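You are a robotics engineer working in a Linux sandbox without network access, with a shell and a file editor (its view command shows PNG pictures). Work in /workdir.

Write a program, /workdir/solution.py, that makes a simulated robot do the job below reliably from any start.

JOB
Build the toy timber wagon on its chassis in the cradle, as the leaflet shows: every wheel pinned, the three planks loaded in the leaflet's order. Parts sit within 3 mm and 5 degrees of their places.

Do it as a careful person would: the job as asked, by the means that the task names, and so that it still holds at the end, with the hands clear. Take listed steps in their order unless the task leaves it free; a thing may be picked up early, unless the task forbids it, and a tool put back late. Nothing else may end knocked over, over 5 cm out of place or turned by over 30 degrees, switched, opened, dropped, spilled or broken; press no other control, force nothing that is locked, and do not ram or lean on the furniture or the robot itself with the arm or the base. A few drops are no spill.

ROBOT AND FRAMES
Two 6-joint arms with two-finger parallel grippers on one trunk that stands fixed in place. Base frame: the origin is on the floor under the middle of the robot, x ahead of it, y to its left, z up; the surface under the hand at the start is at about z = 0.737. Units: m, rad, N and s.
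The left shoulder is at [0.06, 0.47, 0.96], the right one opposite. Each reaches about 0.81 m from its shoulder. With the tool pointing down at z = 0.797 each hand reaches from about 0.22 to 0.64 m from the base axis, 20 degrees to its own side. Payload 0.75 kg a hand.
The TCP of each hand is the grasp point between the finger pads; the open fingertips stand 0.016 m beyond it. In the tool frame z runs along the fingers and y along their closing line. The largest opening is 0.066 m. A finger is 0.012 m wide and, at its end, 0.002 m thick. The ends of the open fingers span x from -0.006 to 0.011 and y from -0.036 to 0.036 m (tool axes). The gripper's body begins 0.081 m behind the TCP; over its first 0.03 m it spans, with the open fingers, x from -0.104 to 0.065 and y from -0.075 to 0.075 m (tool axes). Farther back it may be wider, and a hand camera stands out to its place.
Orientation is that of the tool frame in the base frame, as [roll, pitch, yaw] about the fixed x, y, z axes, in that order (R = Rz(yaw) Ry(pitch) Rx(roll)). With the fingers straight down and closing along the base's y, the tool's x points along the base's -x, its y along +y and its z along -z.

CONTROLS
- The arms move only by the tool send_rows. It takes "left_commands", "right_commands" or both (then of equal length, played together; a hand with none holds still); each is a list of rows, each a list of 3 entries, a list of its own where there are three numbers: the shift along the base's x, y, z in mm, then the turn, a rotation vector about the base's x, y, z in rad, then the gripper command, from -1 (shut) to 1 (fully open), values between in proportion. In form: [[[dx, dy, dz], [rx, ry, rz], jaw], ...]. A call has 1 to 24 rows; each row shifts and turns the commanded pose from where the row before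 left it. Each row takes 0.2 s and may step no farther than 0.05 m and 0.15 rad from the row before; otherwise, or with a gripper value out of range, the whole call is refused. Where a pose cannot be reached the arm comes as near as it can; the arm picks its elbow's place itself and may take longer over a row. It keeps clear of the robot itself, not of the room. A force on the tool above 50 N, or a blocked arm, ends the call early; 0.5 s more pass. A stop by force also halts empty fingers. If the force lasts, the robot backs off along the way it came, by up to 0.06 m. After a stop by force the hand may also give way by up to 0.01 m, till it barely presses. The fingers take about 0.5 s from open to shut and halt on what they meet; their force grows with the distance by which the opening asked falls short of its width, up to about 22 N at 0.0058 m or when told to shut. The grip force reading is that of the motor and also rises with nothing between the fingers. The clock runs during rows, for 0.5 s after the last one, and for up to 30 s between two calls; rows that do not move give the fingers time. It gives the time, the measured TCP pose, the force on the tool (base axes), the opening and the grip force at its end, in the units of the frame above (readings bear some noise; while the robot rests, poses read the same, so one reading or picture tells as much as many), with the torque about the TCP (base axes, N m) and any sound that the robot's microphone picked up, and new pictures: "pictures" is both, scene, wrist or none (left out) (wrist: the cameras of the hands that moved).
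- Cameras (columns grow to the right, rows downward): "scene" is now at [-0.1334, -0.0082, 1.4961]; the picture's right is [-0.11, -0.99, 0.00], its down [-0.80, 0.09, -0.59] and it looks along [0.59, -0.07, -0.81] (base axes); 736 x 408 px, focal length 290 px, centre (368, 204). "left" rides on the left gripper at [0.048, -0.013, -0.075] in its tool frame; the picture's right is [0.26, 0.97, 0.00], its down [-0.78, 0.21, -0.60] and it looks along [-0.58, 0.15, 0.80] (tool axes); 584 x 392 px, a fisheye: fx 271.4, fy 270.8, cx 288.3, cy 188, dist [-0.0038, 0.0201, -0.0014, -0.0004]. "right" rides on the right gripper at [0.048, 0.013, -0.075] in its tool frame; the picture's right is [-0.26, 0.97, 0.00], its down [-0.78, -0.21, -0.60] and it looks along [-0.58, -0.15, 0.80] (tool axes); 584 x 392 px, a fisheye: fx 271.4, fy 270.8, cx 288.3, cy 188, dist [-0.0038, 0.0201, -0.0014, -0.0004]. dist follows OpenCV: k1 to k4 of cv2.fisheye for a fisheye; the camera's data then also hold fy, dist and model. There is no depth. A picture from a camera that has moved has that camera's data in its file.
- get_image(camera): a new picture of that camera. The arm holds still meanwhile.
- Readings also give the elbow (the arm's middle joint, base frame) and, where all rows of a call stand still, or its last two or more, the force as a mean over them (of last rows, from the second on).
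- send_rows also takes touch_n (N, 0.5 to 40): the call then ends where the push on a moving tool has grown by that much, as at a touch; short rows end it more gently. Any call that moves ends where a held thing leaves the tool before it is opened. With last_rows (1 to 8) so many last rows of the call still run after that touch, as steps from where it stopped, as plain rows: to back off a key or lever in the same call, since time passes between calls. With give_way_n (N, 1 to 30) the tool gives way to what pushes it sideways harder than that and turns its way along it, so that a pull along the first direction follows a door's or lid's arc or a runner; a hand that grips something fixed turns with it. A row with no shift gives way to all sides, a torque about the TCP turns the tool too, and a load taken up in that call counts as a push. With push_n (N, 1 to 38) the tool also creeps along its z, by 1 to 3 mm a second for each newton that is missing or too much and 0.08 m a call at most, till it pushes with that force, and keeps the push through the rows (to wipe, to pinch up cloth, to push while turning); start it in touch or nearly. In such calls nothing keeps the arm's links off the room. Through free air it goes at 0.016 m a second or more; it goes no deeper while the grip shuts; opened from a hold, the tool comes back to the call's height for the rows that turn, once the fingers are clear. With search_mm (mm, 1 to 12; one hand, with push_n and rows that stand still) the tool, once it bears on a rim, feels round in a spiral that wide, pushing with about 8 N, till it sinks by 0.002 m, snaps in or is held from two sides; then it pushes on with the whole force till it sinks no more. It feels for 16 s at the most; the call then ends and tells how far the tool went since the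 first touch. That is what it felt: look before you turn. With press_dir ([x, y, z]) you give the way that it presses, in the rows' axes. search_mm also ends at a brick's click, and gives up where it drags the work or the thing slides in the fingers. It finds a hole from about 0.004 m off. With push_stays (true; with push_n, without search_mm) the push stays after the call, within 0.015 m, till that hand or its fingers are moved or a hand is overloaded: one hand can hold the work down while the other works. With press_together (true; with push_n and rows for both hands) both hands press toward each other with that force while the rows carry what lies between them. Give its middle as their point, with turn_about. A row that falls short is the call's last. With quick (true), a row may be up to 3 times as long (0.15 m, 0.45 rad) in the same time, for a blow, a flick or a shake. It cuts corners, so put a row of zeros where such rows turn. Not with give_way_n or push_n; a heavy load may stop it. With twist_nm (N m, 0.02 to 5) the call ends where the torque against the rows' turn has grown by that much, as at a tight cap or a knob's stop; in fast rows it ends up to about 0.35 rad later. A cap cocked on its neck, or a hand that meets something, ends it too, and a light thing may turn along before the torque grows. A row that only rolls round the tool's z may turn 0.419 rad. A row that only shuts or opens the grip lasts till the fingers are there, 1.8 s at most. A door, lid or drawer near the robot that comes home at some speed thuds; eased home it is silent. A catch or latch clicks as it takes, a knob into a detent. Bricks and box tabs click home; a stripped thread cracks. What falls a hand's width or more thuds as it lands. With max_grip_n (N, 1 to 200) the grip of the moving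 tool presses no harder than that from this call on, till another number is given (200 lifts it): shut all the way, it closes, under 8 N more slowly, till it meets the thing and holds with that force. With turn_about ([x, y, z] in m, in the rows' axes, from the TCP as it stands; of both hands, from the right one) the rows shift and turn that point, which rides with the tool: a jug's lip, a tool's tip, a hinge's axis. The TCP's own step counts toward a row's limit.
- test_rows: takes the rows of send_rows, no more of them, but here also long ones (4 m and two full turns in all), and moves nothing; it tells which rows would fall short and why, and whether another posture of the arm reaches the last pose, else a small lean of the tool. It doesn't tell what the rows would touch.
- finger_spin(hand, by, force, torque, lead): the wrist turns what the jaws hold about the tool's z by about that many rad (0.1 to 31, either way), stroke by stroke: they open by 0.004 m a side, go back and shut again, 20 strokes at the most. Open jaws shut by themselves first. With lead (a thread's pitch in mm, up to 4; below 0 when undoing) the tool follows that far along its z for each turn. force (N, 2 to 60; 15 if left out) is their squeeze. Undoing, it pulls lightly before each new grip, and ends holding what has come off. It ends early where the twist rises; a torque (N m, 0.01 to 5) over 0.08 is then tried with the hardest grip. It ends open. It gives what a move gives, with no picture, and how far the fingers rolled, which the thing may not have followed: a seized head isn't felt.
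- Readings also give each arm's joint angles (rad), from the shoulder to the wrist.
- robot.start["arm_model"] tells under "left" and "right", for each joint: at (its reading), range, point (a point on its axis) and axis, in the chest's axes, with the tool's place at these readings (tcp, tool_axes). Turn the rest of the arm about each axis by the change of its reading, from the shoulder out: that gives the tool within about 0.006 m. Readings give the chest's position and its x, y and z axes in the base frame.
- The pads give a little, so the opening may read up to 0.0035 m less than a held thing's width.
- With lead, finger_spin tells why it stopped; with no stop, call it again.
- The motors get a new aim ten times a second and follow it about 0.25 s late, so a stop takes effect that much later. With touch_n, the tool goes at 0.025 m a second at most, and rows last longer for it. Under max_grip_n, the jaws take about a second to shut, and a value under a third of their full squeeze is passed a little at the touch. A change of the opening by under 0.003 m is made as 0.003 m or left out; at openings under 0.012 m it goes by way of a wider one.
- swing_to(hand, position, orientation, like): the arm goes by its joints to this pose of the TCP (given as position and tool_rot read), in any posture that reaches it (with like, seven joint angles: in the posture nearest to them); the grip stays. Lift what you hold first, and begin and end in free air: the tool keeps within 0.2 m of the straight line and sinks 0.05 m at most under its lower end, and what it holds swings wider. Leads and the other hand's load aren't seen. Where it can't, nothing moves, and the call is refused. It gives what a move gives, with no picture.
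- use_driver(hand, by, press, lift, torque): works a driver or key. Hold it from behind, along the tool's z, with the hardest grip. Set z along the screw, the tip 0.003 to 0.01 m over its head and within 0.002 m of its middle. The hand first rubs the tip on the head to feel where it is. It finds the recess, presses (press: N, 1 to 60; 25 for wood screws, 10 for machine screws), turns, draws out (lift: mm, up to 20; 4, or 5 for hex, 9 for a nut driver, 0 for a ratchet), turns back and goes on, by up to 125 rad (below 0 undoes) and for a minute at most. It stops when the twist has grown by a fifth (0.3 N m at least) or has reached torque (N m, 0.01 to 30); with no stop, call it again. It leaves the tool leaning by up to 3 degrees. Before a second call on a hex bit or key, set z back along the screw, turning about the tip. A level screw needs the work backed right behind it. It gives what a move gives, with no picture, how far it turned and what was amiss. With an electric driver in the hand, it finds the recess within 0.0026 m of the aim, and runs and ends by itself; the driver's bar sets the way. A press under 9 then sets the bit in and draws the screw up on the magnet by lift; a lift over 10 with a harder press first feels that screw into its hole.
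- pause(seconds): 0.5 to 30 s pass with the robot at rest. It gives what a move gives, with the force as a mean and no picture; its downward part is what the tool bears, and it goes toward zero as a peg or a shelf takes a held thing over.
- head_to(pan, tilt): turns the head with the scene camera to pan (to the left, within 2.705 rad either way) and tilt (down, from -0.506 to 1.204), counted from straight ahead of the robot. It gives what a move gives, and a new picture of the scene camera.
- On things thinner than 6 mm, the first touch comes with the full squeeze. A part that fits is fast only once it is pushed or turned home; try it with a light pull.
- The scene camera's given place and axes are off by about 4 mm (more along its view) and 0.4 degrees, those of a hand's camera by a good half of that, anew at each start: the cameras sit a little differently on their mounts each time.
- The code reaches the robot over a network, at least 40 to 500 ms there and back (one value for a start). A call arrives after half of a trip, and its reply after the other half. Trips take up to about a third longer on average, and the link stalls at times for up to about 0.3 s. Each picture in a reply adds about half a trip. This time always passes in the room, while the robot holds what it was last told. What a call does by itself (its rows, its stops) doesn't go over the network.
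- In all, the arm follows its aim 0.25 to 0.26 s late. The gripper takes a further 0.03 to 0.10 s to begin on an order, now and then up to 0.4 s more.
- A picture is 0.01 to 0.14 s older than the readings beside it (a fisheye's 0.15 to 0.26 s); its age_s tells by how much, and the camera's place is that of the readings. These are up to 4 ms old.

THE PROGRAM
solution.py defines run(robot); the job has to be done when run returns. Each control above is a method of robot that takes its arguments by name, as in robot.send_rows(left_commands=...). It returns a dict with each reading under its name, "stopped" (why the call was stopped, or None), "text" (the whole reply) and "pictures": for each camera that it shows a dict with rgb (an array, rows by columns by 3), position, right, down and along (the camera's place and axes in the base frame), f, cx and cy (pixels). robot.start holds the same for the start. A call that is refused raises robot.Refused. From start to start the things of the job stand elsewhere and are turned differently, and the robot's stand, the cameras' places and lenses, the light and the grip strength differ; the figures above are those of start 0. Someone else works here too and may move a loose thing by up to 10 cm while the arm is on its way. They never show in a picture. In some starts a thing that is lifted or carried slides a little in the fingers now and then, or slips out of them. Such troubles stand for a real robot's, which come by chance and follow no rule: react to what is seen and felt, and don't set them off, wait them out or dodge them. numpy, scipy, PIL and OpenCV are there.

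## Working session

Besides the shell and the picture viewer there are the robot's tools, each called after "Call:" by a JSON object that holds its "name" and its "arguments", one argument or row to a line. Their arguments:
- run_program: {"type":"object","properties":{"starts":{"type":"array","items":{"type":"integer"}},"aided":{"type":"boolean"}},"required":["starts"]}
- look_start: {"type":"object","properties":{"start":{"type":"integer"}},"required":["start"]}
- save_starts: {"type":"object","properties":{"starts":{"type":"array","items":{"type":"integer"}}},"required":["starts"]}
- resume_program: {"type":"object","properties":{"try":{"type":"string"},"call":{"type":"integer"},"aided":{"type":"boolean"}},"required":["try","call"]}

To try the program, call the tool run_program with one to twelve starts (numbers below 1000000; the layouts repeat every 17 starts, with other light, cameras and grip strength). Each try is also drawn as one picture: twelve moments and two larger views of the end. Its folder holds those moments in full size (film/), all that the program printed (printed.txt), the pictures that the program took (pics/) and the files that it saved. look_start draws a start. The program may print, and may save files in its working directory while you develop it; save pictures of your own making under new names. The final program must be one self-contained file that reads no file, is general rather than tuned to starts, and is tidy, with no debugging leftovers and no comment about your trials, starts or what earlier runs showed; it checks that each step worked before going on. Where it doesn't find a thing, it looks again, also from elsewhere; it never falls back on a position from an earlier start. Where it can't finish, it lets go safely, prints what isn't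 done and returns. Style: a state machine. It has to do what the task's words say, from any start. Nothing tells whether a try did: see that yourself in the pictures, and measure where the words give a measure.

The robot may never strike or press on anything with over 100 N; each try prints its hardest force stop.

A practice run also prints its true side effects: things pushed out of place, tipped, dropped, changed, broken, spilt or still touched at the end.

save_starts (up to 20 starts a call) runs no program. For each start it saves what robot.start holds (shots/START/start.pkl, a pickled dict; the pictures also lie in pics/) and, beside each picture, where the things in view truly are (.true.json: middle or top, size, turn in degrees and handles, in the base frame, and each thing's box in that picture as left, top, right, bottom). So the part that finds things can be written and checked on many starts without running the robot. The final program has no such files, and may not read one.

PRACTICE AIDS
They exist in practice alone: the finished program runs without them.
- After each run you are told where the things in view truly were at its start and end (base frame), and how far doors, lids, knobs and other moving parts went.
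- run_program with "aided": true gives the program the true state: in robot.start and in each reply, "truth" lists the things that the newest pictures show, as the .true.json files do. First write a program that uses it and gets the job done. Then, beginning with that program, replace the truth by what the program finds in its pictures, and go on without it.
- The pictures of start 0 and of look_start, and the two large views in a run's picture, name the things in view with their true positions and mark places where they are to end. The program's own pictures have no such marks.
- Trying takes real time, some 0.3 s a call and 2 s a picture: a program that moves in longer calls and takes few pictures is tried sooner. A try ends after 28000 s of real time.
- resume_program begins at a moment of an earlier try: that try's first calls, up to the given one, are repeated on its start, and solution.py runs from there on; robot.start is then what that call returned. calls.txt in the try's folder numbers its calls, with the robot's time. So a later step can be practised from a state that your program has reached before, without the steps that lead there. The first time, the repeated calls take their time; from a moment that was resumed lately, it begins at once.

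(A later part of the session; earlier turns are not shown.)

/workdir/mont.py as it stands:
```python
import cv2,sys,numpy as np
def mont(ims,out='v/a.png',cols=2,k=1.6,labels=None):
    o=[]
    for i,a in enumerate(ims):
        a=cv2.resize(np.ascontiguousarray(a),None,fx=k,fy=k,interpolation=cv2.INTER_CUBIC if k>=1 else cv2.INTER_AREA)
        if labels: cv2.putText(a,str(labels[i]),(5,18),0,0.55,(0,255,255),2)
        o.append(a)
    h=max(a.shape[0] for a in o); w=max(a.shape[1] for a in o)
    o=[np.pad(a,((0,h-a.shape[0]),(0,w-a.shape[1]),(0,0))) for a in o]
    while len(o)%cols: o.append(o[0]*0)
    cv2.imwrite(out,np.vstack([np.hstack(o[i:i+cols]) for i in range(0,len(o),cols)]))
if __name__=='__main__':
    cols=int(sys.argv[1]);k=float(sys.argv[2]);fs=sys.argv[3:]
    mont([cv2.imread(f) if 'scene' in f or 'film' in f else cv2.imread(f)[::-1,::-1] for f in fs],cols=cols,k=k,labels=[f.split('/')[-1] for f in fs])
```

```bash
cd /workdir && cat src/65_find.py src/67_look.py src/70_plan.py
```

```text
# ---------------------------------------------------------------- finding loose parts

class Stain:
    """Where a view shows the paint of a kind of part in front of the known things.

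    The bench tints what lies on it, so there every change of colour counts.
    """

    def __init__(self, view, bodies, kind):
        rows, columns = view.tint.shape[:2]
        pixels = np.moveaxis(np.mgrid[0:rows:2, 0:columns:2][::-1], 0, -1) + 0.5
        depth, paint, _, _ = cast(view.pose[:3, 3], view.rays(pixels.reshape(-1, 2)), bodies + view.hand)
        paint[~view.shows(pixels).ravel()] = PAINT["robot"]
        self.depth, paint = (a.reshape(pixels.shape[:2]).repeat(2, 0).repeat(2, 1)
                             for a in (np.float32(np.minimum(depth, 1e4)), np.uint8(paint)))
        self.view, tint = view, view.soft(0.7)
        seen = {p: np.median(tint[paint == p], 0) for p in np.flatnonzero(np.bincount(paint.ravel()) > 150)}
        lit = TINTS + seen.get(PAINT["board"], TINTS[PAINT["board"]]) - TINTS[PAINT["board"]]
        behind = np.array([seen.get(p, own) for p, own in enumerate(lit)])
        contrast = self.weighed(lit[PAINT[kind.paint]] - behind)
        telling = (norm(contrast) > 0.15) & np.isin(list(PAINT), ("board", "fixture", "blue"))
        telling[PAINT["bench"]], on_bench = True, norm((tint - behind[PAINT["bench"]]) * TINT_WEIGHT) / 0.4
        around = [near(paint, np.ones((5, 5))) for near in (cv2.erode, cv2.dilate)] + [paint]
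        self.telling = np.float32(telling[around].all(0))
        shares = [np.where(p == PAINT["bench"], on_bench, self.share(self.weighed(tint - behind[p]), contrast[p]))
                  for p in around]
        width = int(3.5 * np.median(kind.half) * view.focal[0] / np.percentile(self.depth[paint > PAINT["finger"]], 5))
        narrow = cv2.morphologyEx(np.float32(shares).min(0) * self.telling, cv2.MORPH_TOPHAT, np.ones((width, width)))
        self.like = np.clip(3 * narrow - 0.6, 0, 1)

    @staticmethod
    def weighed(change):
        """A change of tint, with less weight on darkening, which a shadow may cause."""
        return np.concatenate([change[..., :1] * np.where(change[..., :1] > 0, 0.7, 0.25), change[..., 1:]], -1)

    @staticmethod
    def share(change, contrast):
        """How much of the contrast shows in a change of tint. A brighter part has to differ in hue as well."""
        toward, hue = (np.maximum((change[..., i:] * unit(contrast[..., i:])).sum(-1), 0) for i in (0, 1))
        share = np.minimum(toward / np.clip(norm(contrast), 0.2, 0.5), hue / 0.14 + 2 * (contrast[..., 0] < 0))
        return share * np.clip(5 * toward / (norm(change) + 1e-6) - 1.7, 0, 1)

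    def blobs(self, kind):
        """The middles of the stains that are large enough, a little in front of their backdrop."""
        mask = cv2.morphologyEx(np.uint8(self.like > 0.5), cv2.MORPH_OPEN, np.ones((3, 3)))
        scale = self.depth / self.view.focal[0] * (self.depth < 480)
        thick = cv2.distanceTransform(mask, cv2.DIST_L2, 3) * scale
        count, labels = cv2.connectedComponents(mask)
        areas = np.bincount(labels.ravel(), scale.ravel() ** 2)
        for label in 1 + np.flatnonzero(areas[1:] > 0.3 * np.prod(np.sort(kind.half)[1:])):
            row, column = np.unravel_index((thick * (labels == label)).argmax(), mask.shape)
            if thick[row, column] > 0.4 * kind.half.min():
                ray = self.view.rays(np.array([column, row]))
                yield self.view.pose[:3, 3] + ray * (self.depth[row, column] - 1.5 * kind.half.min())

    def covers(self, points):
        """For each point, whether it shows in a stain (1), beside the stains (-1) or not at all (0)."""
        pixels = self.view.pixels(points)
        shown = self.view.shows(pixels) & (sample(self.depth, pixels) > norm(points - self.view.pose[:3, 3]) - 3)
        return (2 * sample(self.like, pixels) - 1) * sample(self.telling, pixels) * shown


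def settle(site, views, kind, place, spread, *but):
    """Fits a part to the views, starting from a pose, with a spread in the work frame's axes."""
    fit = Fit(views, [Part(kind, place)], site.scene(*but), pose(place[:3, 3]), spread, 2.5).search(250).refine((3, 2))
    return fit.motion @ place, fit


class Finder:
    """Looks for parts of one kind that are not accounted for."""

    def __init__(self, site, kind, views):
        self.site, self.kind = site, kind
        self.stains = [Stain(view, site.scene(), kind) for view in views]
        self.ground, self.props = Relief([site.jig] + site.room(), 1, (0,)), Relief(site.scene(), 2, (2,))
        self.core = kind.hull[np.linspace(0, len(kind.hull) - 1, 48).astype(int)] * (1 - 1 / kind.half)

    def vote(self, spot):
        """How well the views agree that something of the kind's thickness is near a spot, and where."""
        half = self.kind.half.min()
        centres = spot + RNG.normal(0, 0.6 * half, (30, 3))
        covers = np.array([stain.covers(centres[:, None] + 0.5 * half * np.vstack([X, Y, Z, -X, -Y, -Z]))
                           / norm(spot - stain.view.pose[:3, 3]) ** 2 for stain in self.stains])
        votes = covers.sum((0, 2)) / (abs(covers).sum((0, 2)) + 3 / 250 ** 2)
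        return votes.max(), centres[votes.argmax()]

    def spots(self):
        votes, spots = [self.vote(spot) for stain in self.stains for spot in stain.blobs(self.kind)], []
        for vote, spot in sorted(votes, key=first, reverse=True):
            if vote > 0.2 and all(norm(spot - other) > 0.5 * self.kind.half.max() for other in spots):
                spots.append(spot)
        return spots[:10]

    def guesses(self, stains, spot):
        """Poses near a spot that keep within the stains, lying in each of the usual ways or leaning freely."""
        seeds = [(turn(Z, yaw) @ rest)[:3, :3] for rest in self.kind.rests for yaw in (0, 90, 180, 270)]
        free = np.repeat(np.arange(len(seeds) + 12) >= len(seeds), 64)
        poses = np.repeat([pose(R=R) for R in [*seeds, *Rotation.create_group("T").as_matrix()]], 64, 0)
        poses[:, :3, 3] = spot - np.einsum("nij,nj->ni", poses[:, :3, :3], RNG.choice(self.core, len(poses)) * 0.7)
        for step in 0.73 ** np.arange(9):
            jolt = RNG.normal(0, step, (len(poses), 6)) * (np.arange(len(poses)) % 64 > 0)[:, None]
            jolt[:, 3:5] *= free[:, None]
            poses[:, :3, :3] = Rotation.from_rotvec(0.45 * jolt[:, 3:]).as_matrix() @ poses[:, :3, :3]
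            poses[:, :3, 3] += jolt[:, :3] * (2 + self.kind.half.max() / 10)
            gap = self.ground.above(apply(poses, self.core)).min((1, 2)) - 1
            poses[:, 2, 3] -= np.where(free, np.minimum(gap, 0), gap)
            cover = self.cover(stains, poses)
            best = np.argsort((0.01 * free * np.maximum(gap, 0) - cover).reshape(-1, 64))[:, :4]
            best = np.tile(best + np.arange(0, len(poses), 64)[:, None], 16).ravel()
            poses, cover = poses[best], cover[best]
        lodgings = sorted(self.lodgings(spot), key=lambda place: -self.cover(stains, place[None])[0])[:1]
        poses, free = np.array([*poses[::64], *lodgings]), np.r_[free[::64], [True] * len(lodgings)]
        return sorted(zip(self.cover(stains, poses) - 0.08 * free, poses, free), key=first, reverse=True)

    def lodgings(self, spot):
        """Poses near a spot in the jig's stands or on the way into a seat."""
        places = self.kind.berths + [self.site.home(seat) @ pose(height * Z) for seat in self.site.empty(self.kind)
                                     for height in np.arange(0, seat.depth, 5)]
        return [place for place in places if norm(place[:3, 3] - spot) < self.kind.half.max() + 15]

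    def cover(self, stains, poses):
        covers = np.array([stain.covers(apply(poses, self.core)) for stain in stains])
        return covers.mean(2).sum(0) / (abs(covers).mean(2).sum(0).max() + 0.1)

    def hover(self, place):
        """How far a part would have to fall or topple to rest on something."""
        points = apply(place, self.core)
        around = (points - points.mean(0)) * (1, 1, 0)
        return self.props.above(points[around @ unit(around[points[:, 2].argmin()]) < 5]).min()

    def identify(self, spot):
        """How surely a part lies at a spot, from 0 to 1, and its pose."""
        near = spot + RNG.normal(0, 0.2 * self.kind.half.max(), (40, 3)) * (1, 1, 0)
        stains = sorted(self.stains, key=lambda s: -abs(s.covers(near)).mean() / norm(spot - s.view.pose[:3, 3]))[:3]
        best, tried = (0.0, pose(spot)), []
        for cover, place, free in self.guesses(stains, spot):
            if cover > 0.25 and len(tried) < 6 and all(self.kind.apart(place, other) > 4 for other in tried):
                tried.append(place)
                spread = (2, 2, 2, 8, 8, 8) if free else (2.5, 2.5, 0.5, 0.1, 0.1, 8)
                place, fit = settle(self.site, [stain.view for stain in stains], self.kind, place, spread)
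                sure = fit.found * fit.count / (fit.count + 8) * min(1, 0.7 + 0.5 * self.cover(stains, place[None])[0])
                best = max(best, (sure - np.clip(0.025 * self.hover(place), 0.05 * free, 0.3), place), key=first)
        return best

    def candidates(self):
        return sorted(map(self.identify, self.spots()), key=first, reverse=True)


# ---------------------------------------------------------------- looking with the hands

def look(arm, *but):
    """Takes a picture with the hand's camera and learns from it where the hand is."""
    view = arm.picture()
    guess = view.pose
    for spreads in (((2.5, 0.7),), ((6, 2), (2.5, 0.7)), ((15, 2), (4, 1))):
        if locate(arm.site, view, arm.tool, spreads, *but).found > 0.55:
            break
        view.pose = guess
    arm.seen_at(view.pose @ inv(arm.mount))
    return view


def look_at(arms, target, distance, lean=0):
    """A view of a point from the hand that gets there best, as a list that is empty if neither does."""
    cost, goal, arm = min([(*viewpoint(arm, target, distance, lean=lean), arm) for arm in arms], key=first)
    if cost == np.inf:
        return []
    arm.jaw = WIDEST
    arm.travel(goal)
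    return [look(arm)]


def track_wagon(site, views):
    """Measures how far the wagon has slid along its cradle."""
    wagon, spread = site.wagon(), (4, 0.01, 0.01, 0.01, 0.01, 0.01)
    own, rest = (Fit(views, group, site.scene(*group), pose(), spread).search(100).refine((3, 2))
                 for group in (wagon, site.known(*wagon)))
    if min(own.count, rest.count) > 50 and min(own.found, rest.found) > 0.55:
        for body in wagon:
            body.pose = pose((own.twist - rest.twist)[0] * X) @ body.pose


def confirm(site, views, part, shift, twist):
    """Corrects the pose of a part by some views. Tells whether it showed in them."""
    tilt = 1 if min(abs(abs(part.pose[2, 2]) - (0, 1))) < 0.004 else 5
    spread = (shift, shift, 0.3 + 0.3 * tilt, tilt, tilt, twist)
    place, fit = settle(site, views, part.kind, part.pose, spread, part)
    if fit.found > 0.5:
        part.pose = place
    return fit.found > 0.5


def check_stands(site, views):
    """Tells the planks apart by their colour, and sees how the parts sit in the jig's stands."""
    def tint(part):
        points = apply(part.pose, part.kind.hull * (0.8, 0.5, 1))
        seen = [sample(view.tint, view.pixels(points))[view.shows(view.pixels(points))
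                & (cast(view.pose[:3, 3], unit(points - view.pose[:3, 3]), view.hand)[3] < 0)] for view in views]
        return np.median(np.vstack(seen), 0)

    planks = [part for part in site.parts if "plank" in part.name]
    seen, paints = np.array([tint(part) for part in planks]), TINTS[[PAINT[part.kind.paint] for part in planks]]
    order = max(itertools.permutations(range(len(planks))), key=lambda order: (seen[list(order)] * paints).sum())
    for part, berth in zip(planks, order):
        part.pose = part.kind.berths[berth]
    for part in site.loose():
        if not confirm(site, views, part, 2, 1.5):
            part.lose(part.pose)


def recheck(site, arms, parts):
    """Looks at loose parts again. One that is not where it was counts as lost."""
    while parts:
        target, *parts = parts
        views = look_at(arms, target.pose[:3, 3], 200)
        parts = [part for part in parts
                 if norm((part.pose - target.pose)[:3, 3]) > 150 or not confirm(site, views, part, 2, 4)]
        if views and not confirm(site, views, target, 5, 12):
            target.lose(target.pose)


class Search:
    """Looks for the lost parts. What seems to be one is looked at closely from two sides."""

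    def __init__(self, site, arms):
        self.site, self.arms, self.examined = site, arms, []

    def examine(self, part, spot):
        self.examined.append((part.kind, spot))
        views = sum((look_at(self.arms, spot, 130 + part.kind.half.max(), lean) for lean in (-14, 14)), [])
        sure, place = Finder(self.site, part.kind, views).identify(spot) if views else (0, None)
        if sure > 0.65 and all(norm((place - other.pose)[:3, 3]) > 7 for other in self.site.known()):
            part.pose = place

    def scan(self, views):
        for kind in dict.fromkeys(part.kind for part in self.site.lost()) if views else ():
            for sure, place in Finder(self.site, kind, views).candidates():
                new = all(norm(place[:3, 3] - spot) > 10 for other, spot in self.examined if other is kind)
                if self.site.lost(kind) and new and sure > 0.45:
                    self.examine(self.site.lost(kind)[0], place[:3, 3])

    def tour(self, part):
        """Goes over the whole workplace, outward from where the part was last seen and each time from another side."""
        stops = [x * X + y * Y for x in (-130, 60) for y in range(-455, 456, 130)]
        lean, part.searches = (0, 20, -20)[part.searches % 3], part.searches + 1
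        for stop in [part.last_seen * (1, 1, 0)] + sorted(stops, key=lambda stop: norm(stop - part.last_seen)):
            if part.pose is None:
                self.scan(look_at(self.arms, stop, 260, lean))


# ---------------------------------------------------------------- choosing how to hold a part

class Hold:
    """An arm's grip on a part at some place, with the opening that the fingers have room for there."""

    def __init__(self, cost=np.inf, arm=None, grip=None, place=None, opening=None):
        self.cost, self.arm, self.grip, self.place, self.opening = cost, arm, grip, place, opening


def cheapest(holds):
    return min(holds, key=lambda hold: hold.cost, default=Hold())


def crowding(relief, arm, tools, opening):
    """The cost of how near the open hand comes to other things. The fingertips may touch the ground."""
    points = hand_skin(arm.sign, round(opening))
    behind = FINGERTIP[2] - points[:, 2]
    room = relief.clearance(apply(tools, points) + np.outer(np.maximum(3.5 - behind / 8, 0), Z))
    return 3 * ramp((room / (1.5 + 0.045 * behind)).min(1), 2.2, 0.3)


def blindness(arm, tools, gap, marks):
    """The cost of how little the hand's camera sees of some marks, past the fingers."""
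    eye, points = arm.mount[:3, 3], (marks - tools[:, None, :3, 3]) @ tools[:, :3, :3]
    rays = unit(points - eye)
    hidden = cast(eye, rays.reshape(-1, 3), [Body("hand", finger_solids(gap) + palm_solids(gap), pose())])[3] >= 0
    shown = (abs(rays @ arm.mount[:3, :3] - Z) < (0.8, 0.6, 0.45)).all(-1) & ~hidden.reshape(rays.shape[:2])
    return 2.5 * np.exp(-12 * (shown * 120 / np.maximum(norm(points - eye), 80)).mean(1))


def best_hold(arm, kind, grip, place, relief, marks):
    """The best of the part's turns for holding it at a place with a grip, with some marks in view."""
    places, best = place @ kind.turns, Hold()
    places = places[(places @ grip.pose)[:, 2, 2] < -0.2]
    tools = places @ grip.pose
    cost = arm.strain(tools) + 4 * tools[:, 2, 1] ** 2 + 0.6 * tools[:, 2, 0] ** 2 + (grip.width < 6)
    places, cost = places[cost < np.inf], cost[cost < np.inf]
    if not len(cost):
        return best
    if len(marks):
        cost += blindness(arm, places @ grip.pose, grip.width, marks)
    for play, extra in ((13, 0), (9, 0.3), (5, 0.9)):
        total = cost + extra + crowding(relief, arm, places @ grip.pose, grip.width + play)
        best = cheapest([best, Hold(total.min(), arm, grip, places[total.argmin()], grip.width + play)])
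        if best.cost < cost.min() + extra + 0.3:
            break
    return best


def lanes(site):
    """The room that the wheels which are still to be fitted need on their way onto the axles."""
    return [Body(seat.name, box("room", (-r - 4, r + 4), (-r, r), (-14, seat.depth + 27)), site.home(seat))
            for seat in site.empty() if "wheel" in seat.name for r in seat.kind.half[:1]]


def free_spots(site, part):
    """The roomiest points on the board, one in each of some regions that both arms can reach."""
    relief = Relief(site.scene(part) + lanes(site), 4, (0,))
    room = cv2.distanceTransform(np.uint8(abs(relief.layers[..., 0]) < 1), cv2.DIST_L2, 5) * relief.cell
    spots = []
    for (x0, x1), (y0, y1) in itertools.product(((-150, -60), (-60, 90)), ((-170, -30), (-30, 170))):
        grid = np.mgrid[x0:x1:4, y0:y1:4, 0:1].reshape(3, -1).T
        free = room[tuple(relief.cells(grid).T)]
        spots.append((free.max(), grid[free.argmax()]))
    return [(free, spot) for free, spot in sorted(spots, key=first, reverse=True)[:3] if free > 18]


class Planner:
    """Weighs the ways of getting one part to a seat, straight or by way of the board."""

    def __init__(self, site, arms, part, seats):
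        self.site, self.arms, self.part, self.kind = site, arms, part, part.kind
        self.relief = Relief(site.scene(part))
        self.marks = np.vstack([apply(body.pose, points) for body in site.wagon() for solid in body.solids
                                if solid.paint != "hole" for points, _ in solid.outline(1e3 * Z, 25)])[::3]
        self.fitting = {(arm, grip): grip.cost + cheapest(self.at_seat(arm, grip, seat) for seat in seats).cost
                        for arm in arms for grip in self.kind.grips if grip.cost < np.inf}

    def hold(self, arm, grip, place, marks=()):
        hold = best_hold(arm, self.kind, grip, place, self.relief, marks)
        hold.cost += 0.7 * self.part.failed_grips.count((arm, grip))
        return hold

    def at_seat(self, arm, grip, seat):
        return self.hold(arm, grip, self.site.home(seat), self.marks)

    def to_fit(self, place):
        """The best hold on the part at a place from which it can go straight into its seat."""
        holds = [self.hold(arm, grip, place) for (arm, grip), cost in self.fitting.items() if cost < np.inf]
        for hold in holds:
            hold.cost += self.fitting.get((hold.arm, hold.grip), 0)
        return cheapest(holds)

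    def stages(self):
        """Places at which the part may be put down, each with the cost of going on from there."""
        kind, others = self.kind, self.site.known(self.part)
        stages = [(0, berth) for berth in kind.berths if all(norm((b.pose - berth)[:3, 3]) > 35 for b in others)]
        for (free, spot), (number, rest) in itertools.product(free_spots(self.site, self.part), enumerate(kind.stands)):
            for yaw in range(0, 45 if kind.round and abs(rest[2, 2]) > 0.9 else 360, 45):
                place = pose(spot) @ turn(Z, yaw) @ rest
                hull = apply(place, kind.hull)
                if self.relief.above(hull)[:, -3].min() > -1:
                    stages.append((3 * number + 2 * ramp(free - norm(hull[:, :2] - spot[:2]).max(), 20, -12), place))
        return sorted([(cost + min(self.to_fit(place).cost, 12), place) for cost, place in stages], key=first)[:12]

    def to_put_down(self, arm, grip):
        best = Hold()
        for onward, place in self.stages:
            if onward < best.cost:
                hold = self.hold(arm, grip, place)
                hold.cost += onward
                best = cheapest([best, hold])
        return best

    def to_shift(self):
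        """The best hold on the part for putting it down at a better place."""
        holds = [self.hold(arm, grip, self.part.pose) for arm in self.arms for grip in self.kind.grips]
        best = Hold()
        for hold in sorted(holds, key=lambda hold: hold.cost):
            if self.stages and hold.cost + self.stages[0][0] < best.cost:
                hold.cost += self.to_put_down(hold.arm, hold.grip.closed).cost
                best = cheapest([best, hold])
        return best
```

```bash
cd /workdir && cat src/75_handle.py src/80_board.py
```

```text
# ---------------------------------------------------------------- handling a part

def sight(arm, part, shift, twist):
    """Looks at a part that lies near the hand and corrects its pose."""
    if not confirm(arm.site, [look(arm, part)], part, shift, twist):
        part.lose(part.pose)
        raise Setback(f"the {part.name} is not where it was")


def watch(arm, creep=0.01):
    """Looks where the hand is, and whether the part has slid in it."""
    if arm.gap < 1:
        raise Setback(f"the {arm.held.name} has slipped out")
    view, held = look(arm), arm.held.moved(None)
    bare, held.pose = copy.copy(view), arm.load
    bare.riders = view.riders[:1]

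    def fit(slip, turned=0):
        spread = (slip, min(slip, 0.4), slip, min(slip, 1), 3 * slip, min(slip, 1))
        trial = Fit([bare], [held], arm.site.scene(), arm.tool @ pose(FINGERTIP - 6 * Z), spread, 2.5)
        trial.twist[4] = turned * DEG
        return (trial.search(250) if slip > 1 else trial).refine((3, 2))

    best = fit(creep)
    for slide in ((2, 0), (7, 0), (7, 30), (7, -30), (7, 60), (7, -60), (14, 0)):
        slid = fit(*slide)
        if slid.found > best.found + 0.12:
            best = slid
        if best.found > 0.7:
            break
    if best.found < 0.45:
        raise Setback(f"the {held.name} does not show in the fingers")
    arm.in_hand = inv(arm.tool) @ best.motion @ held.pose
    return view


def go_by_wagon(arm, view):
    """Takes the hand's place from the wagon alone."""
    track_wagon(arm.site, [view])
    wagon = arm.site.wagon()
    fit = Fit([view], wagon, arm.site.scene(*wagon), arm.tool, (2, 1.5, 1.5, 0.3, 0.3, 0.3), 3).search(200)
    if fit.refine((3, 2)).found > 0.5 and fit.count > 35:
        view.pose = inv(fit.motion) @ view.pose
        arm.seen_at(view.pose @ inv(arm.mount))
    return view


def backed(tool, height):
    """The tool drawn upward in the plane of its pads."""
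    return pose(unit(Z - tool[2, 1] * tool[:3, 1]) * height) @ tool


def take_hold(part, hold):
    arm, grip, part.pose = hold.arm, hold.grip, hold.place
    sunk = apply(part.pose, part.kind.hull)[:, 2].max() - apply(part.pose @ grip.pose, FINGERTIP)[2] + 3
    arm.jaw, play = hold.opening, (hold.opening - grip.width) / 2
    arm.travel(pose(18 * Z) @ backed(part.pose @ grip.pose, sunk))
    sight(arm, part, 6, 12)
    arm.reach(backed(part.pose @ grip.pose, sunk), (5, 0.5 * play, 5))
    sight(arm, part, 2, 4)
    arm.reach(part.pose @ grip.pose, (3, 0.7 * play, 2), free=False)
    seen = (inv(arm.tool) @ part.pose @ grip.pose)[:3, 3] * (1, 0, 1)
    arm.grip(0)
    if not max(grip.closed.width - 5, 1) < arm.gap < grip.width + 3:
        raise Setback(f"the fingers did not close on the {part.name}")
    arm.held, arm.in_hand, part.pose = part, pose(seen) @ inv(grip.closed.pose), None


def let_go(arm, opening):
    """Opens the fingers and draws them off what they held."""
    if arm.held:
        arm.held.pose, arm.held = arm.load, None
    arm.grip(opening)
    arm.move(backed(arm.tool, 32), pace=4, free=False)


def put_down(hold):
    arm, part = hold.arm, hold.arm.held
    arm.travel(pose(30 * Z) @ hold.place @ inv(arm.in_hand))
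    for height in (13, -0.5):
        watch(arm)
        arm.move(pose(height * Z) @ hold.place @ inv(arm.in_hand), pace=4, free=height > 0)
    let_go(arm, hold.opening)
    part.pose = hold.place
    sight(arm, part, 5, 12)


def check_seat(site, view, seat, part):
    """Sees how a part sits in its seat. Tells whether it showed there; it counts as seated if it is home."""
    guess = site.home(seat) @ pose(max(site.offset(seat, part.pose)[1], 0) * Z)
    pivot = guess @ pose(min(seat.depth / 2 - seat.kind.half[2], 0) * Z)
    spread = (0.2, 0.2, 3, 2, 2, 0.1) if seat.kind.round else (3, 1, 2, 0.5, 0.5, 1)
    fit = Fit([view], [part.moved(guess)], site.scene(part), pivot, spread, 2.5).search(250).refine((3, 2))
    if fit.found < 0.5 or fit.count < 12:
        return False
    part.unseat()
    part.pose = fit.motion @ guess
    aside, height = site.offset(seat, part.pose)
    if aside < 2.3 and height < 1.8:
        part.seat, seat.part = seat, part
    return True


class Fitting:
    """Guides the part in a hand into its seat."""

    def __init__(self, seat, hold):
        self.seat, self.arm, self.site, self.opening = seat, hold.arm, hold.arm.site, hold.opening
        self.turned = inv(self.site.home(seat)) @ seat.kind.aligned(self.site.home(seat), hold.place)

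    def tool(self, height, aside=ORIGIN):
        return self.site.home(self.seat) @ pose(height * Z + aside) @ self.turned @ inv(self.arm.in_hand)

    def measure(self):
        go_by_wagon(self.arm, watch(self.arm))
        return self.site.offset(self.seat, self.arm.load)

    def wriggle(self, start, end, circle, force=0):
        """Moves the part along its seat's axis, circling a little, so that it finds its way and does not jam."""
        steps = np.linspace(0, 1, int(abs(start - end) / 2.5) + (10 if circle else 3))[1:]
        goals = [self.tool(start + (end - start) * t, circle * np.sin(np.pi * t) ** 0.5 * (rot(1.1 * i * Z) @ X))
                 for i, t in enumerate(steps)]
        self.arm.move(*goals, free=False, push=-force * self.site.home(self.seat)[:3, 2])

    def approach(self):
        self.arm.travel(pose(22 * Z) @ self.tool(self.seat.depth + 6))
        self.measure()

    def enter(self, circle):
        """Lines the part up and lets its nose feel for the hole. Tells whether it went in."""
        depth, lead = self.seat.depth, self.seat.chamfer + 4
        self.arm.reach(self.tool(depth + 3), (1.8, 1.3, 1.8))
        self.wriggle(depth + 1, depth - lead, circle)
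        aside, height = self.measure()
        if aside < 1.5 and not self.site.entered(self.seat, self.arm.load):
            self.wriggle(height - 2, height - 7, 1)
            self.measure()
        return self.site.entered(self.seat, self.arm.load)

    def drive_home(self):
        """Pushes ever harder, but sideways less than would slide the board. Gives the way that is left to go."""
        height = self.site.offset(self.seat, self.arm.load)[1]
        for force, circle in ((1, 0), (3, 0.7), (6, 1), (10, 1.3)):
            self.wriggle(height, 0, circle, min(force, 4 + 6 * self.site.home(self.seat)[2, 2]))
            height = self.measure()[1]
            if height < 1.1:
                break
        return height

    def withdraw(self):
        height = self.site.offset(self.seat, self.arm.load)[1]
        if height < self.seat.depth + 3:
            way = self.site.home(self.seat)[:3, 2] * (self.seat.depth + 5 - height)
            self.arm.move(pose(way) @ self.arm.tool, pace=3, free=False)


# ---------------------------------------------------------------- sliding the jig board
# The arms cannot work on the far end of the chassis unless the board lies close in front of the robot.

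def working_place(site):
    """The nearest place for the board at which both arms reach all of it and the bench still carries it."""
    x, y = site.frame[:2, 3]
    farthest = max(apply(site.frame, berth[:3, 3])[0] for part in site.parts for berth in part.kind.berths)
    nearer = max(x - np.clip(x - 110, 435, 470), farthest - 605, 0)
    shift = np.array([-nearer, np.clip(y, 15, 35) - y, 0]) @ site.frame[:3, :3]
    return site.frame @ pose(np.clip(shift, (-150, -160, 0), (0, 160, 0)))


def way_to(site, goal):
    """How far the board's ends are from where they would be at some place."""
    ends = np.outer(BOARD_Y, Y)
    return norm(apply(goal, ends) - apply(site.frame, ends)).max()


def best_handle(arm, motion):
    """The best hold on one of the fixtures on the arm's side of the board, for a motion of the board."""
    site, holds = arm.site, []
    handles = [(x, 205 * arm.sign, 3, 30) for x in (-126, -100, -74, -30)]
    handles += [(x, PIN_RACK, 11, 26) for x in RACK_X if arm.sign < 0]
    relief = Relief(site.scene())
    for (*tip, width), slant, play in itertools.product(handles, range(-15, 46, 15), (14, 9)):
        grip = Grip(np.array(tip) * site.scale, slanted(slant), Y, width * site.scale, 0)
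        cost = (arm.strain(np.array([grip.pose, motion @ grip.pose])).sum() + (slant / 60) ** 2 + 3 / play
                + crowding(relief, arm, grip.pose[None], grip.width + play)[0] + abs(abs(tip[1]) - 205) / 200)
        holds.append(Hold(cost, arm, grip, pose(), grip.width + play))
    return cheapest(holds)


def take_handle(hold):
    arm, tool = hold.arm, hold.grip.pose
    arm.jaw = hold.opening
    arm.travel(backed(tool, 70), alone=False)
    for height in (22, 0):
        look(arm)
        arm.reach(backed(tool, height), (4, 2.5, 2.5), free=height > 0)
    arm.grip(0)
    if not -5 < arm.gap - hold.grip.width < 3:
        raise Setback(f"the {arm.side} hand got no hold of the jig")


def pull(site, arms, motion):
    """Moves both hands with the board. Its new place follows from where they get to."""
    before = np.array([arm.tool[:3, 3] for arm in arms])
    shares = ease(int(norm(apply(motion, before) - before).max() / 3) + 4)
    rows = {arm: arm.rows(arm.straight([blend(pose(), motion, share) @ arm.tool for share in shares], 50),
                          3 * unit(apply(motion, start) - start)) for arm, start in zip(arms, before)}
    try:
        play(rows)
        play({arm: arm.rows([arm.q]) for arm in arms})
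    finally:
        after = np.array([arm.tool[:3, 3] for arm in arms])
        yaw = np.cross(unit(before[1] - before[0]), unit(after[1] - after[0]))[2]
        site.frame = site.frame @ pose((after - before).mean(0) * (1, 1, 0)) @ about(before.mean(0), rot(yaw * Z))


def slide_board(site, arms, goal):
    """Takes the board by its fixtures with both hands and slides it over the bench to a place."""
    holds = [best_handle(arm, inv(site.frame) @ goal) for arm in arms]
    if max(hold.cost for hold in holds) == np.inf:
        raise Setback("no hold on the jig is within reach")
    for arm in arms:
        arm.rest()
    for hold in holds:
        take_handle(hold)
    for _ in range(3):
        if way_to(site, goal) > 4:
            pull(site, arms, inv(site.frame) @ goal)
    for hold in holds:
        let_go(hold.arm, hold.opening)
        look(hold.arm)
```

```bash
cd /workdir && cat src/90_main.py exp/hooks.py mk.sh ed.py show.sh lg.py
```

```text
# ---------------------------------------------------------------- the state machine

class Builder:
    """Each state is a method that does one step, checks it, and returns the next state."""
    PATIENCE, MOST_PICKS, MOST_SEARCHES = 12, 70, 3

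    def __init__(self, robot):
        self.robot, self.site = robot, Site(pose((500, 0, BOARD_LEVEL)), USUAL_SCALE)
        self.arms = right, left = [Arm(robot, side, self.site) for side in ("right", "left")]
        right.other, left.other = left, right
        self.seat = self.part = self.hold = self.planner = self.fitting = None
        self.surveyed = self.drawn = self.closing = False
        self.setbacks = self.picks = self.inspections = 0
        self.state = self.find_jig

    def run(self):
        while self.state:
            try:
                self.state = self.state()
            except (Setback, self.robot.Refused) as trouble:
                print("Setback:", trouble)
                self.setbacks += 1
                self.state = self.recover if self.setbacks < self.PATIENCE + 5 else self.report

    # Finding things

    def find_jig(self):
        for arm in self.arms:
            arm.swing_aside()
        rough = rough_site(View(self.robot.get_image(camera="scene")["pictures"]["scene"]))
        for pan in (0, 0.35, -0.35):
            rough = rough or rough_site(View(self.robot.head_to(pan=pan, tilt=0.9)["pictures"]["scene"]))
        if not rough:
            raise Setback("the jig is not in sight")
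        self.site.set_up(rough.frame, rough.scale)
        return self.take_stock

    def take_stock(self):
        views = survey(self.site, self.arms)
        track_wagon(self.site, views)
        check_stands(self.site, views)
        self.surveyed = True
        Search(self.site, self.arms).scan(views)
        return self.choose

    def search(self):
        Search(self.site, self.arms).tour(self.part)
        return self.choose

    # Deciding what comes next

    def choose(self):
        site, self.hold, self.fitting = self.site, None, None
        if not site.empty():
            return self.inspect
        seat = site.empty()[0]
        for self.part in site.lost():
            needed = self.part.kind is seat.kind and not site.loose(seat.kind)
            if self.part.searches < (self.MOST_SEARCHES if needed else 1):
                return self.search
        if not site.loose(seat.kind) or self.picks > self.MOST_PICKS:
            return self.close
        for part in self.in_the_way():
            self.planner, self.seat = Planner(site, self.arms, part, site.empty(part.kind)), None
            self.hold = self.planner.to_shift()
            if self.hold.cost < np.inf:
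                return self.pick
        return self.plan if self.drawn else self.draw_near

    def in_the_way(self):
        """The loose parts that would not ride on the board or, once it is near, lie where a wheel has to pass."""
        site, relief = self.site, Relief(lanes(self.site), 4, (0,))
        for part in site.loose():
            hull = apply(part.pose, part.kind.hull)
            begun = any(site.entered(seat, part.pose) for seat in site.empty(part.kind))
            if (relief.above(hull).min() < 0 and not begun) if self.drawn else hull[:, 2].min() < -4:
                yield part

    def plan(self):
        """Picks the part for the next seat, and whether it goes there straight or is put down for another grip."""
        site, seat = self.site, self.site.empty()[0]
        parts = [part for part in site.loose(seat.kind) if site.entered(seat, part.pose)] or site.loose(seat.kind)
        planners, plans = [Planner(site, self.arms, part, [seat]) for part in parts], []
        for planner in planners:
            hold = planner.to_fit(planner.part.pose)
            plans.append((hold.cost + norm((planner.part.pose - seat.place)[:3, 3]) / 200, hold, planner, seat))
        if min(map(first, plans)) > 4 + min(planners[0].fitting.values()):
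            plans += [(hold.cost + 5, hold, planner, None) for planner in planners for hold in [planner.to_shift()]]
        cost, hold, self.planner, self.seat = min(plans, key=first)
        if cost == np.inf:
            raise Setback(f"no way was found to fit the {seat.name}")
        self.hold = hold
        return self.pick

    # Moving the board

    def draw_near(self):
        site, goal = self.site, working_place(self.site)
        if way_to(site, goal) > 15:
            left_behind = list(self.in_the_way())
            slide_board(site, self.arms, goal)
            for part in left_behind:
                part.pose = inv(site.frame) @ site.first_frame @ part.pose
            recheck(site, self.arms, [part for part in site.loose() if not part.kind.berths])
        self.drawn = True
        return self.choose

    def close(self):
        """Puts the board back where it was and takes the hands away."""
        self.closing, self.hold = True, None
        if way_to(self.site, self.site.first_frame) > 15:
            slide_board(self.site, self.arms, self.site.first_frame)
        for arm in self.arms:
            arm.rest()
        return self.report

    # Moving a part

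    def pick(self):
        arm, self.part, self.picks = self.hold.arm, self.planner.part, self.picks + 1
        take_hold(self.part, self.hold)
        if self.seat and self.site.entered(self.seat, arm.load) and self.site.offset(self.seat, arm.load)[1] > 1:
            self.fitting = Fitting(self.seat, self.hold)
            return self.press
        arm.move(pose(25 * Z) @ arm.tool, pace=5, free=False)
        watch(arm, 0.3)
        return self.carry if self.seat else self.put_aside

    def present_grip(self):
        grip = copy.copy(self.hold.grip)
        grip.pose = inv(self.hold.arm.in_hand)
        return grip

    def put_aside(self):
        hold = self.planner.to_put_down(self.hold.arm, self.present_grip())
        if hold.cost == np.inf:
            return self.lay_down
        put_down(hold)
        return self.choose

    def lay_down(self):
        """Lowers a part that sits badly in the fingers onto a free spot and lets it find its own rest."""
        arm, part = self.hold.arm, self.part
        places = [level(spot, yaw * DEG) @ turn(Y, 180 - tilt) @ arm.in_hand for _, spot in free_spots(self.site, part)
                  for yaw in range(-90, 91, 30) for tilt in (0, 20, 40)]
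        tools = np.array([pose((1 - apply(place, part.kind.hull)[:, 2].min()) * Z) @ place for place in places])
        tools = tools @ inv(arm.in_hand)
        tools[:, 2, 3] = np.maximum(tools[:, 2, 3], FINGERTIP[2] + 2)
        tool = tools[(arm.strain(tools) + np.arange(len(tools)) / 20).argmin()]
        arm.travel(pose(40 * Z) @ tool)
        arm.move(tool, pace=4, free=False)
        let_go(arm, arm.gap + 14)
        part.lose(part.pose)
        return self.choose

    def carry(self):
        hold = self.planner.at_seat(self.hold.arm, self.present_grip(), self.seat)
        if hold.cost == np.inf:
            return self.put_aside
        fitting = Fitting(self.seat, hold)
        fitting.approach()
        self.fitting = fitting
        return self.insert

    def insert(self):
        for circle in (0.6, 1, 1.5, 2):
            if self.fitting.enter(circle):
                return self.press
        raise Setback(f"the {self.seat.name} does not go in")

    def press(self):
        if self.fitting.drive_home() > 0.4 * self.seat.depth:
            raise Setback(f"the {self.seat.name} is stuck on its way")
        return self.release

    def release(self):
        arm, part = self.hold.arm, self.part
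        let_go(arm, self.fitting.opening)
        if not check_seat(self.site, go_by_wagon(arm, look(arm, part)), self.seat, part):
            self.view_seats([(self.seat, part)])
        if not part.seat:
            raise Setback(f"the {self.seat.name} is not home")
        self.setbacks = 0
        return self.choose

    # Checking and recovering

    def view_seats(self, pairs):
        """Looks at parts in their seats from several sides. One that shows from none counts as lost."""
        for lean, arm in itertools.product((0, 20, -20), self.arms):
            if pairs:
                middle = np.mean([part.pose[:3, 3] for _, part in pairs], 0)
                for view in look_at([arm], middle + 30 * arm.sign * Y, 210, lean):
                    go_by_wagon(arm, view)
                    pairs = [(seat, part) for seat, part in pairs
                             if seat.place[1, 3] * arm.sign < -40 or not check_seat(self.site, view, seat, part)]
        for _, part in pairs:
            part.lose(part.pose)

    def inspect(self):
        self.inspections += 1
        self.view_seats([(seat, seat.part) for seat in self.site.seats])
        return self.choose if self.site.empty() and self.inspections < 3 else self.close

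    def recover(self):
        """After a setback: tries again with what is still in a hand, or else frees the hands and looks afresh."""
        fitting, self.fitting = self.fitting, None
        if self.hold:
            self.part.failed_grips.append((self.hold.arm, self.hold.grip))
        for arm in self.arms:
            if arm.held and arm.gap > 1 and self.setbacks < self.PATIENCE + 2:
                if fitting:
                    fitting.withdraw()
                steps = (self.carry if self.seat else self.put_aside, self.put_aside, self.lay_down)
                return steps[2 if self.setbacks >= self.PATIENCE else (self.setbacks - 1) % 3]
            if arm.held:
                arm.held.lose(arm.load)
                arm.held = None
            if arm.jaw == 0:
                let_go(arm, arm.gap + 12)
        if self.closing or self.setbacks >= self.PATIENCE:
            return self.close
        if not self.surveyed:
            return self.find_jig
        return self.look_around if self.setbacks % 2 == 0 else self.choose

    def look_around(self):
        recheck(self.site, self.arms, self.site.loose())
        self.view_seats([(seat, seat.part) for seat in self.site.seats if seat.part])
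        return self.choose

    def report(self):
        undone = [seat.name for seat in self.site.empty()]
        print("Not done: " + ", ".join(undone) if undone else "The wagon is built.")


def run(robot):
    Builder(robot).run()


# ======== dev hooks
import pickle, os, time, traceback, io, types
np.set_printoptions(precision=1,suppress=True,linewidth=200)
LOG=[]; G=globals(); OUT=open('dev.txt','w') if __name__!='dev' else None
def say(*a):
    if OUT: print(REC.n if REC else '',*a,file=OUT,flush=True)
    else: print(*a)
REC=None
class Rec:
    def __init__(s,r): s.r=r; s.start=r.start; s.Refused=r.Refused; s.n=0; s.clock=0; s.truth=r.start.get('truth'); s.pics={}; s.all=list(s.truth or [])
    def __getattr__(s,name):
        def f(**kw):
            rep=getattr(s.r,name)(**kw); s.n+=1; s.clock=rep.get('clock',s.clock)
            if rep.get('pictures'):
                s.truth=rep.get('truth'); s.all+=s.truth or []
            extra=[l for l in rep.get('text','').split('\n') if not l.startswith(('left','right','chest','head','clock','stops so far')) and l.strip()]
            if extra and name!='get_image': say('   !!',extra,{k:v for k,v in rep.items() if not k.startswith(('left','right','chest','head','clock','text','pict','truth'))})
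            return rep
        return f
class Pk(pickle.Pickler):
    def persistent_id(s,o):
        if isinstance(o,Rec): return 'REC'
        if isinstance(o,type) and G.get(o.__name__) is o and o.__module__==Site.__module__: return o.__name__
class Up(pickle.Unpickler):
    def persistent_load(s,i): return G[i]
def dumps(o): b=io.BytesIO(); Pk(b).dump(o); return b.getvalue()
def loads(b): return Up(io.BytesIO(b)).load()
def wrap(owner,name,after=None,before=None):
    get,put=(owner.__getitem__,owner.__setitem__) if isinstance(owner,dict) else (lambda n:getattr(owner,n),lambda n,v:setattr(owner,n,v))
    f=get(name)
    @functools.wraps(f)
    def g(*a,**k):
        b=before(*a,**k) if before else None
        r=f(*a,**k)
        if after: after(r,b,*a,**k)
        return r
    put(name,g)
def tw(T): return np.r_[T[:3,3],rotvec(T)/DEG]
def true_of(site,part,place):
    c=apply(place,(0,0,-10*site.scale*(part.name=='linchpin')))
    T=[(apply(inv(site.frame),np.array(t['centre'])*1000),t) for t in REC.truth or [] if 'centre' in t and all(w in t['name'] for w in part.name.split())]
    if not T: return ''
    p,t=min(T,key=lambda x:norm(x[0]-c)); return 'true-seen %s tilt %s'%(p-c,t['tilt'])
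FITS=[]
def hook():
    wrap(Fit,'refine',lambda r,b,s,*a:FITS.append('%.2f/%d'%(s.found,s.count)))
    def pic(v,b,arm):
        FITS.clear(); v.n=REC.n
        LOG.append(dict(n=REC.n,side=arm.side,view=types.SimpleNamespace(pose=v.pose),gap=arm.gap,mount=arm.mount,q=arm.q,frame=arm.site.frame,first=arm.site.first_frame,scale=arm.site.scale,truth=REC.truth,live=v,arm=arm)); snap(True)
    def snap(new=False):
        if new and len(LOG)>1 and 'live' in LOG[-2]: LOG[-2]['pose']=LOG[-2].pop('live').pose; LOG[-2].pop('arm')
        l=LOG[-1]; arm=l['arm']; site=arm.site
        l.update(pose=l['live'].pose,tool=arm.tool,parts=[p.pose for p in site.parts],chassis=site.chassis.pose,held=site.parts.index(arm.held) if arm.held else None,in_hand=arm.in_hand)
    wrap(Arm,'picture',pic)
    wrap(G,'sight',lambda r,b,arm,part,*a:(snap(),say('   sight',*FITS,'fix',arm.fix[:3],'d',tw(part.pose@inv(b))[3:],(part.pose-b)[:3,3],'rel',(inv(arm.tool)@part.pose@B.hold.grip.pose)[:3,3] if B.hold else '','F',arm.force,true_of(arm.site,part,part.pose))),lambda arm,part,*a:part.pose)
    wrap(G,'watch',lambda r,b,arm,*a:(snap(),say('   watch',*FITS,'fix',arm.fix[:3],'inhand',tw(pose(6*Z-FINGERTIP)@arm.in_hand@B.hold.grip.pose@pose(FINGERTIP-6*Z)),'gap %.1f'%arm.gap,'F',arm.force)))
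    def off(r,b,f):
        snap(); T=inv(f.site.home(f.seat))@f.arm.tool@f.arm.in_hand@inv(f.turned); n=pose(-f.seat.kind.half[2]*Z); say('      off',tw(inv(n)@T@n),'depth %.1f'%f.seat.depth,FITS[-1])
    wrap(Fitting,'measure',off)
    def cs(r,b,site,view,seat,part):
        snap(); say('   seat',seat.name,FITS[-1],r,tw(inv(site.home(seat))@seat.kind.aligned(part.pose,site.home(seat))),bool(part.seat),true_of(site,part,part.pose))
    wrap(G,'check_seat',cs)
    wrap(Finder,'identify',lambda r,b,f,spot:r[0]>.4 and say('   ident',f.kind.name,len(f.stains),'%.2f'%r[0],r[1][:3,3],'tilt %d'%angle(r[1][:3,2],Z),true_of(f.site,Part(f.kind),r[1])))
    wrap(G,'look_at',lambda r,b,arms,t,*a:(snap(),say('   look_at',t,*FITS)))
    wrap(G,'confirm',lambda r,b,site,views,part,*a:len(views)>1 and say('   stand',part.name,FITS[-1],(part.pose-b)[:3,3],tw(part.pose@inv(b))[3:]),lambda s,v,part,*a:part.pose)
    wrap(G,'pull',lambda r,b,site,arms,m:say('   pull',tw(m),'got',tw(inv(b)@site.frame),'gaps',[a.gap for a in arms],[a.force for a in arms]),lambda s,*a:s.frame)
    wrap(G,'take_handle',lambda r,b,h:say('   handle',h.grip.pose[:3,3],h.grip.pose[:3,2],'%.2f'%h.cost,h.arm.gap,*FITS))
    wrap(G,'track_wagon',lambda r,b,s,v:abs(s.chassis.pose[0,3]-b)>.7 and say('   wagon x %.1f'%s.chassis.pose[0,3],*FITS[-2:]),lambda s,v:s.chassis.pose[0,3])
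    wrap(Setback,'__init__',lambda r,b,s,*a:say('## SETBACK',*a))
    wrap(Arm,'follow',lambda r,b,a,path,*x,**k:say('         mv',len(path),'miss',(a.tool-a.tool_at(path[-1]))[:3,3],'trim',a.trim,'F',a.force))
def dump():
    L=[{k:v for k,v in l.items() if k not in('live','arm','view')} for l in LOG]; pickle.dump(L,open('log.pkl','wb'))
def run(robot):
    global REC,B
    REC=Rec(robot); hook()
    if robot.start.get('clock',0)>1:
        B,REC.n,name=loads(open(RESUME,'rb').read()); B.state=getattr(B,name); REC.n0=REC.n
        if 'patch' in G: patch(B)
    else: B=Builder(REC)
    def state(name):
        def before(b,*a):
            say('==',name,'clock %d cpu %d'%(REC.clock,time.process_time()),'board',tw(inv(b.site.first_frame)@b.site.frame)[[0,1,5]])
            if name in ('pick',):
                h=b.hold; say('  ',b.planner.part.name,b.planner.part.pose[:3,3],'->',b.seat and b.seat.name,h.arm.side,'cost %.2f'%h.cost,'grip',b.planner.part.kind.grips.index(h.grip),'open %.0f'%h.opening,'toolz',(h.place@h.grip.pose)[:3,2]*10)
            if name in CKS:
                c=copy.copy(b); c.planner=c.fitting=c.state=None
                for k in ('views',): setattr(c,k,[])
                open('ck%04d.pkl'%REC.n,'wb').write(dumps((c,REC.n,name))); dump()
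            if 'STOP' in G and STOP(b,name) or REC.clock>LIMIT: raise SystemExit
        return before
    for name in STATES:
        if hasattr(Builder,name): wrap(Builder,name,before=state(name))
    B.state=getattr(B,B.state.__name__)
    try: B.run()
    except SystemExit: pass
    except Exception: say(traceback.format_exc()); print(traceback.format_exc()[-700:])
    finally:
        dump(); print('seated',sum(bool(s.part) for s in B.site.seats),'calls',REC.n,'clock',round(REC.clock),'cpu',round(time.process_time()))
STATES='find_jig take_stock choose pick put_aside lay_down carry insert press release draw_near close search recover look_around inspect'.split()
CKS=('choose',); LIMIT=2000
#!/bin/bash
# mk.sh [extra python lines...] : dev build
cd /workdir; cat src/*.py exp/hooks.py > solution.py; for l in "$@"; do echo "$l" >> solution.py; done; python3 -c "compile(open('solution.py').read(),'s','exec')"
def edit(f,*pairs):
    f='/workdir/src/'+f+'.py' if '/' not in f else f; s=open(f).read()
    for a,b in pairs:
        assert s.count(a)==1,(f,a,s.count(a)); s=s.replace(a,b)
    open(f,'w').write(s)
def cut(f,a,b,new):
    f='/workdir/src/'+f+'.py' if '/' not in f else f; s=open(f).read(); i=s.index(a); j=s.index(b,i) if b else len(s); open(f,'w').write(s[:i]+new+s[j:])
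#!/bin/bash
# show.sh run from to [exclude-regex]
awk -v a=$2 -v b=$3 '$1>=a && $1<=b' /workdir/runs/$1/dev.txt | grep -v "${4:-truth}" | sed 's/trim \[[^]]*\]//; s/  */ /g; s/\[ /[/g; s/ \]/]/g' | cut -c1-170
from dev import *
class Log:
    def __init__(s,d):
        s.d=d if '/' in d else 'runs/'+d; s.L=pickle.load(open(s.d+'/log.pkl','rb'))
        for h in ('left','right'):
            F=sorted(glob.glob(f'{s.d}/pics/*_{h}.png'),key=lambda f:int(f.split('/')[-1].split('_')[0])); own=[l for l in s.L if l['side']==h]
            for l,f in zip(own,F[1:]): l['file']=f
        s.by={l['n']:l for l in s.L}
    def get(s,n):
        l=s.by[n]; p=json.load(open(l['file'][:-3]+'json')); p['rgb']=cv2.imread(l['file'])[...,::-1]; v=View(p); v.pose=l['pose']
        site=Site(l['frame'],l['scale']); site.chassis.pose=l['chassis']; site.first_frame=l.get('first',l['frame'])
        for p,P in zip(site.parts,l['parts']): p.pose=P
        v.riders=[Body("hand", finger_solids(l['gap'], grow=0.3) + palm_solids(l['gap']), inv(l['mount']))]
        held=None
        if l['held'] is not None: held=Part(site.parts[l['held']].kind,v.pose@inv(l['mount'])@l['in_hand'])
        return l,v,site,held
    def show(s,n,k=2,r=None,raw=False,at=None):
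        l,v,site,held=s.get(n); c=v.pixels(apply(v.pose@inv(l['mount']),FINGERTIP+5*Z) if at is None else np.array(at,float))
        return overlay(v,[] if raw else site.known()+([held] if held else []),site.room(),k=k,crop=r and (c,r))
if __name__=='__main__':
    # lg.py run cols k radius n...   (n with r suffix = raw)
    g=Log(sys.argv[1]); N=sys.argv[5:]
    mont([g.show(int(n.rstrip('r')),float(sys.argv[3]),int(sys.argv[4]) or None,n.endswith('r')) for n in N],cols=int(sys.argv[2]),k=1,labels=N)
```

```bash
cd /workdir && ls runs data data/logs | head -60; cat dev.py; du -sh data runs; df -h /workdir | tail -1
```

```text
data:
dims.pkl
fit14.pkl
fr12.pkl
fr14.pkl
fr4.pkl
fr6.pkl
logs
mounts.pkl
sv
tour14.pkl
wave11.pkl
wave12.pkl
wave14.pkl
wave9.pkl

data/logs:
013_start14
013_start15
013_start6
014_start0
014_start1
014_start13
014_start14
014_start2
014_start5
014_start8

runs:
004_start14
005_start11
005_start12
005_start14
005_start9
006_start12
006_start14
007_start12
008_start12
009_start0
009_start13
009_start5
009_start9
010_start4
010_start6
011_start12
011_start14
011_start4
011_start6
012_start14
012_start4
012_start6
013_start14
013_start15
013_start6
014_start0
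014_start1
014_start13
014_start14
014_start2
014_start5
import glob, pickle, json, time, sys
def load(g,upto='99'):
    for f in sorted(glob.glob('/workdir/src/*.py')):
        if f.split('/')[-1][:2]<=upto: exec(compile(open(f).read(),f,'exec'),g)
load(globals())
from mont import mont
np.set_printoptions(precision=2,suppress=True,linewidth=200)
def overlay(view,bodies,others=(),k=2,spacing=3,crop=None,flip=True):
    im=cv2.resize(view.rgb[...,::-1].astype(np.uint8),None,fx=k,fy=k,interpolation=cv2.INTER_CUBIC)
    if bodies:
      e=Edges(view,bodies,others,spacing)
      if len(e.points):
        uv=view.pixels(e.points); off,w=e.match(uv,2.5)
        for p,o,ww in zip(uv,off,w):
            c=(0,255,0) if ww>0.1 and abs(o)<1.2 else (255,0,255)
            cv2.circle(im,tuple(int(round(x*16)) for x in (p+0.5)*k-0.5),14,c,-1,cv2.LINE_AA,4)
    if crop is not None:
        (u,v),r=crop; u=int(np.clip(u,r,view.rgb.shape[1]-r)); v=int(np.clip(v,r,view.rgb.shape[0]-r))
        im=im[int((v-r)*k):int((v+r)*k),int((u-r)*k):int((u+r)*k)]
    return im[::-1,::-1] if view.dist is not None and flip else im
1.2G	data
1.5G	runs
/dev/vda        252G  5.2G   77G   7% /
```

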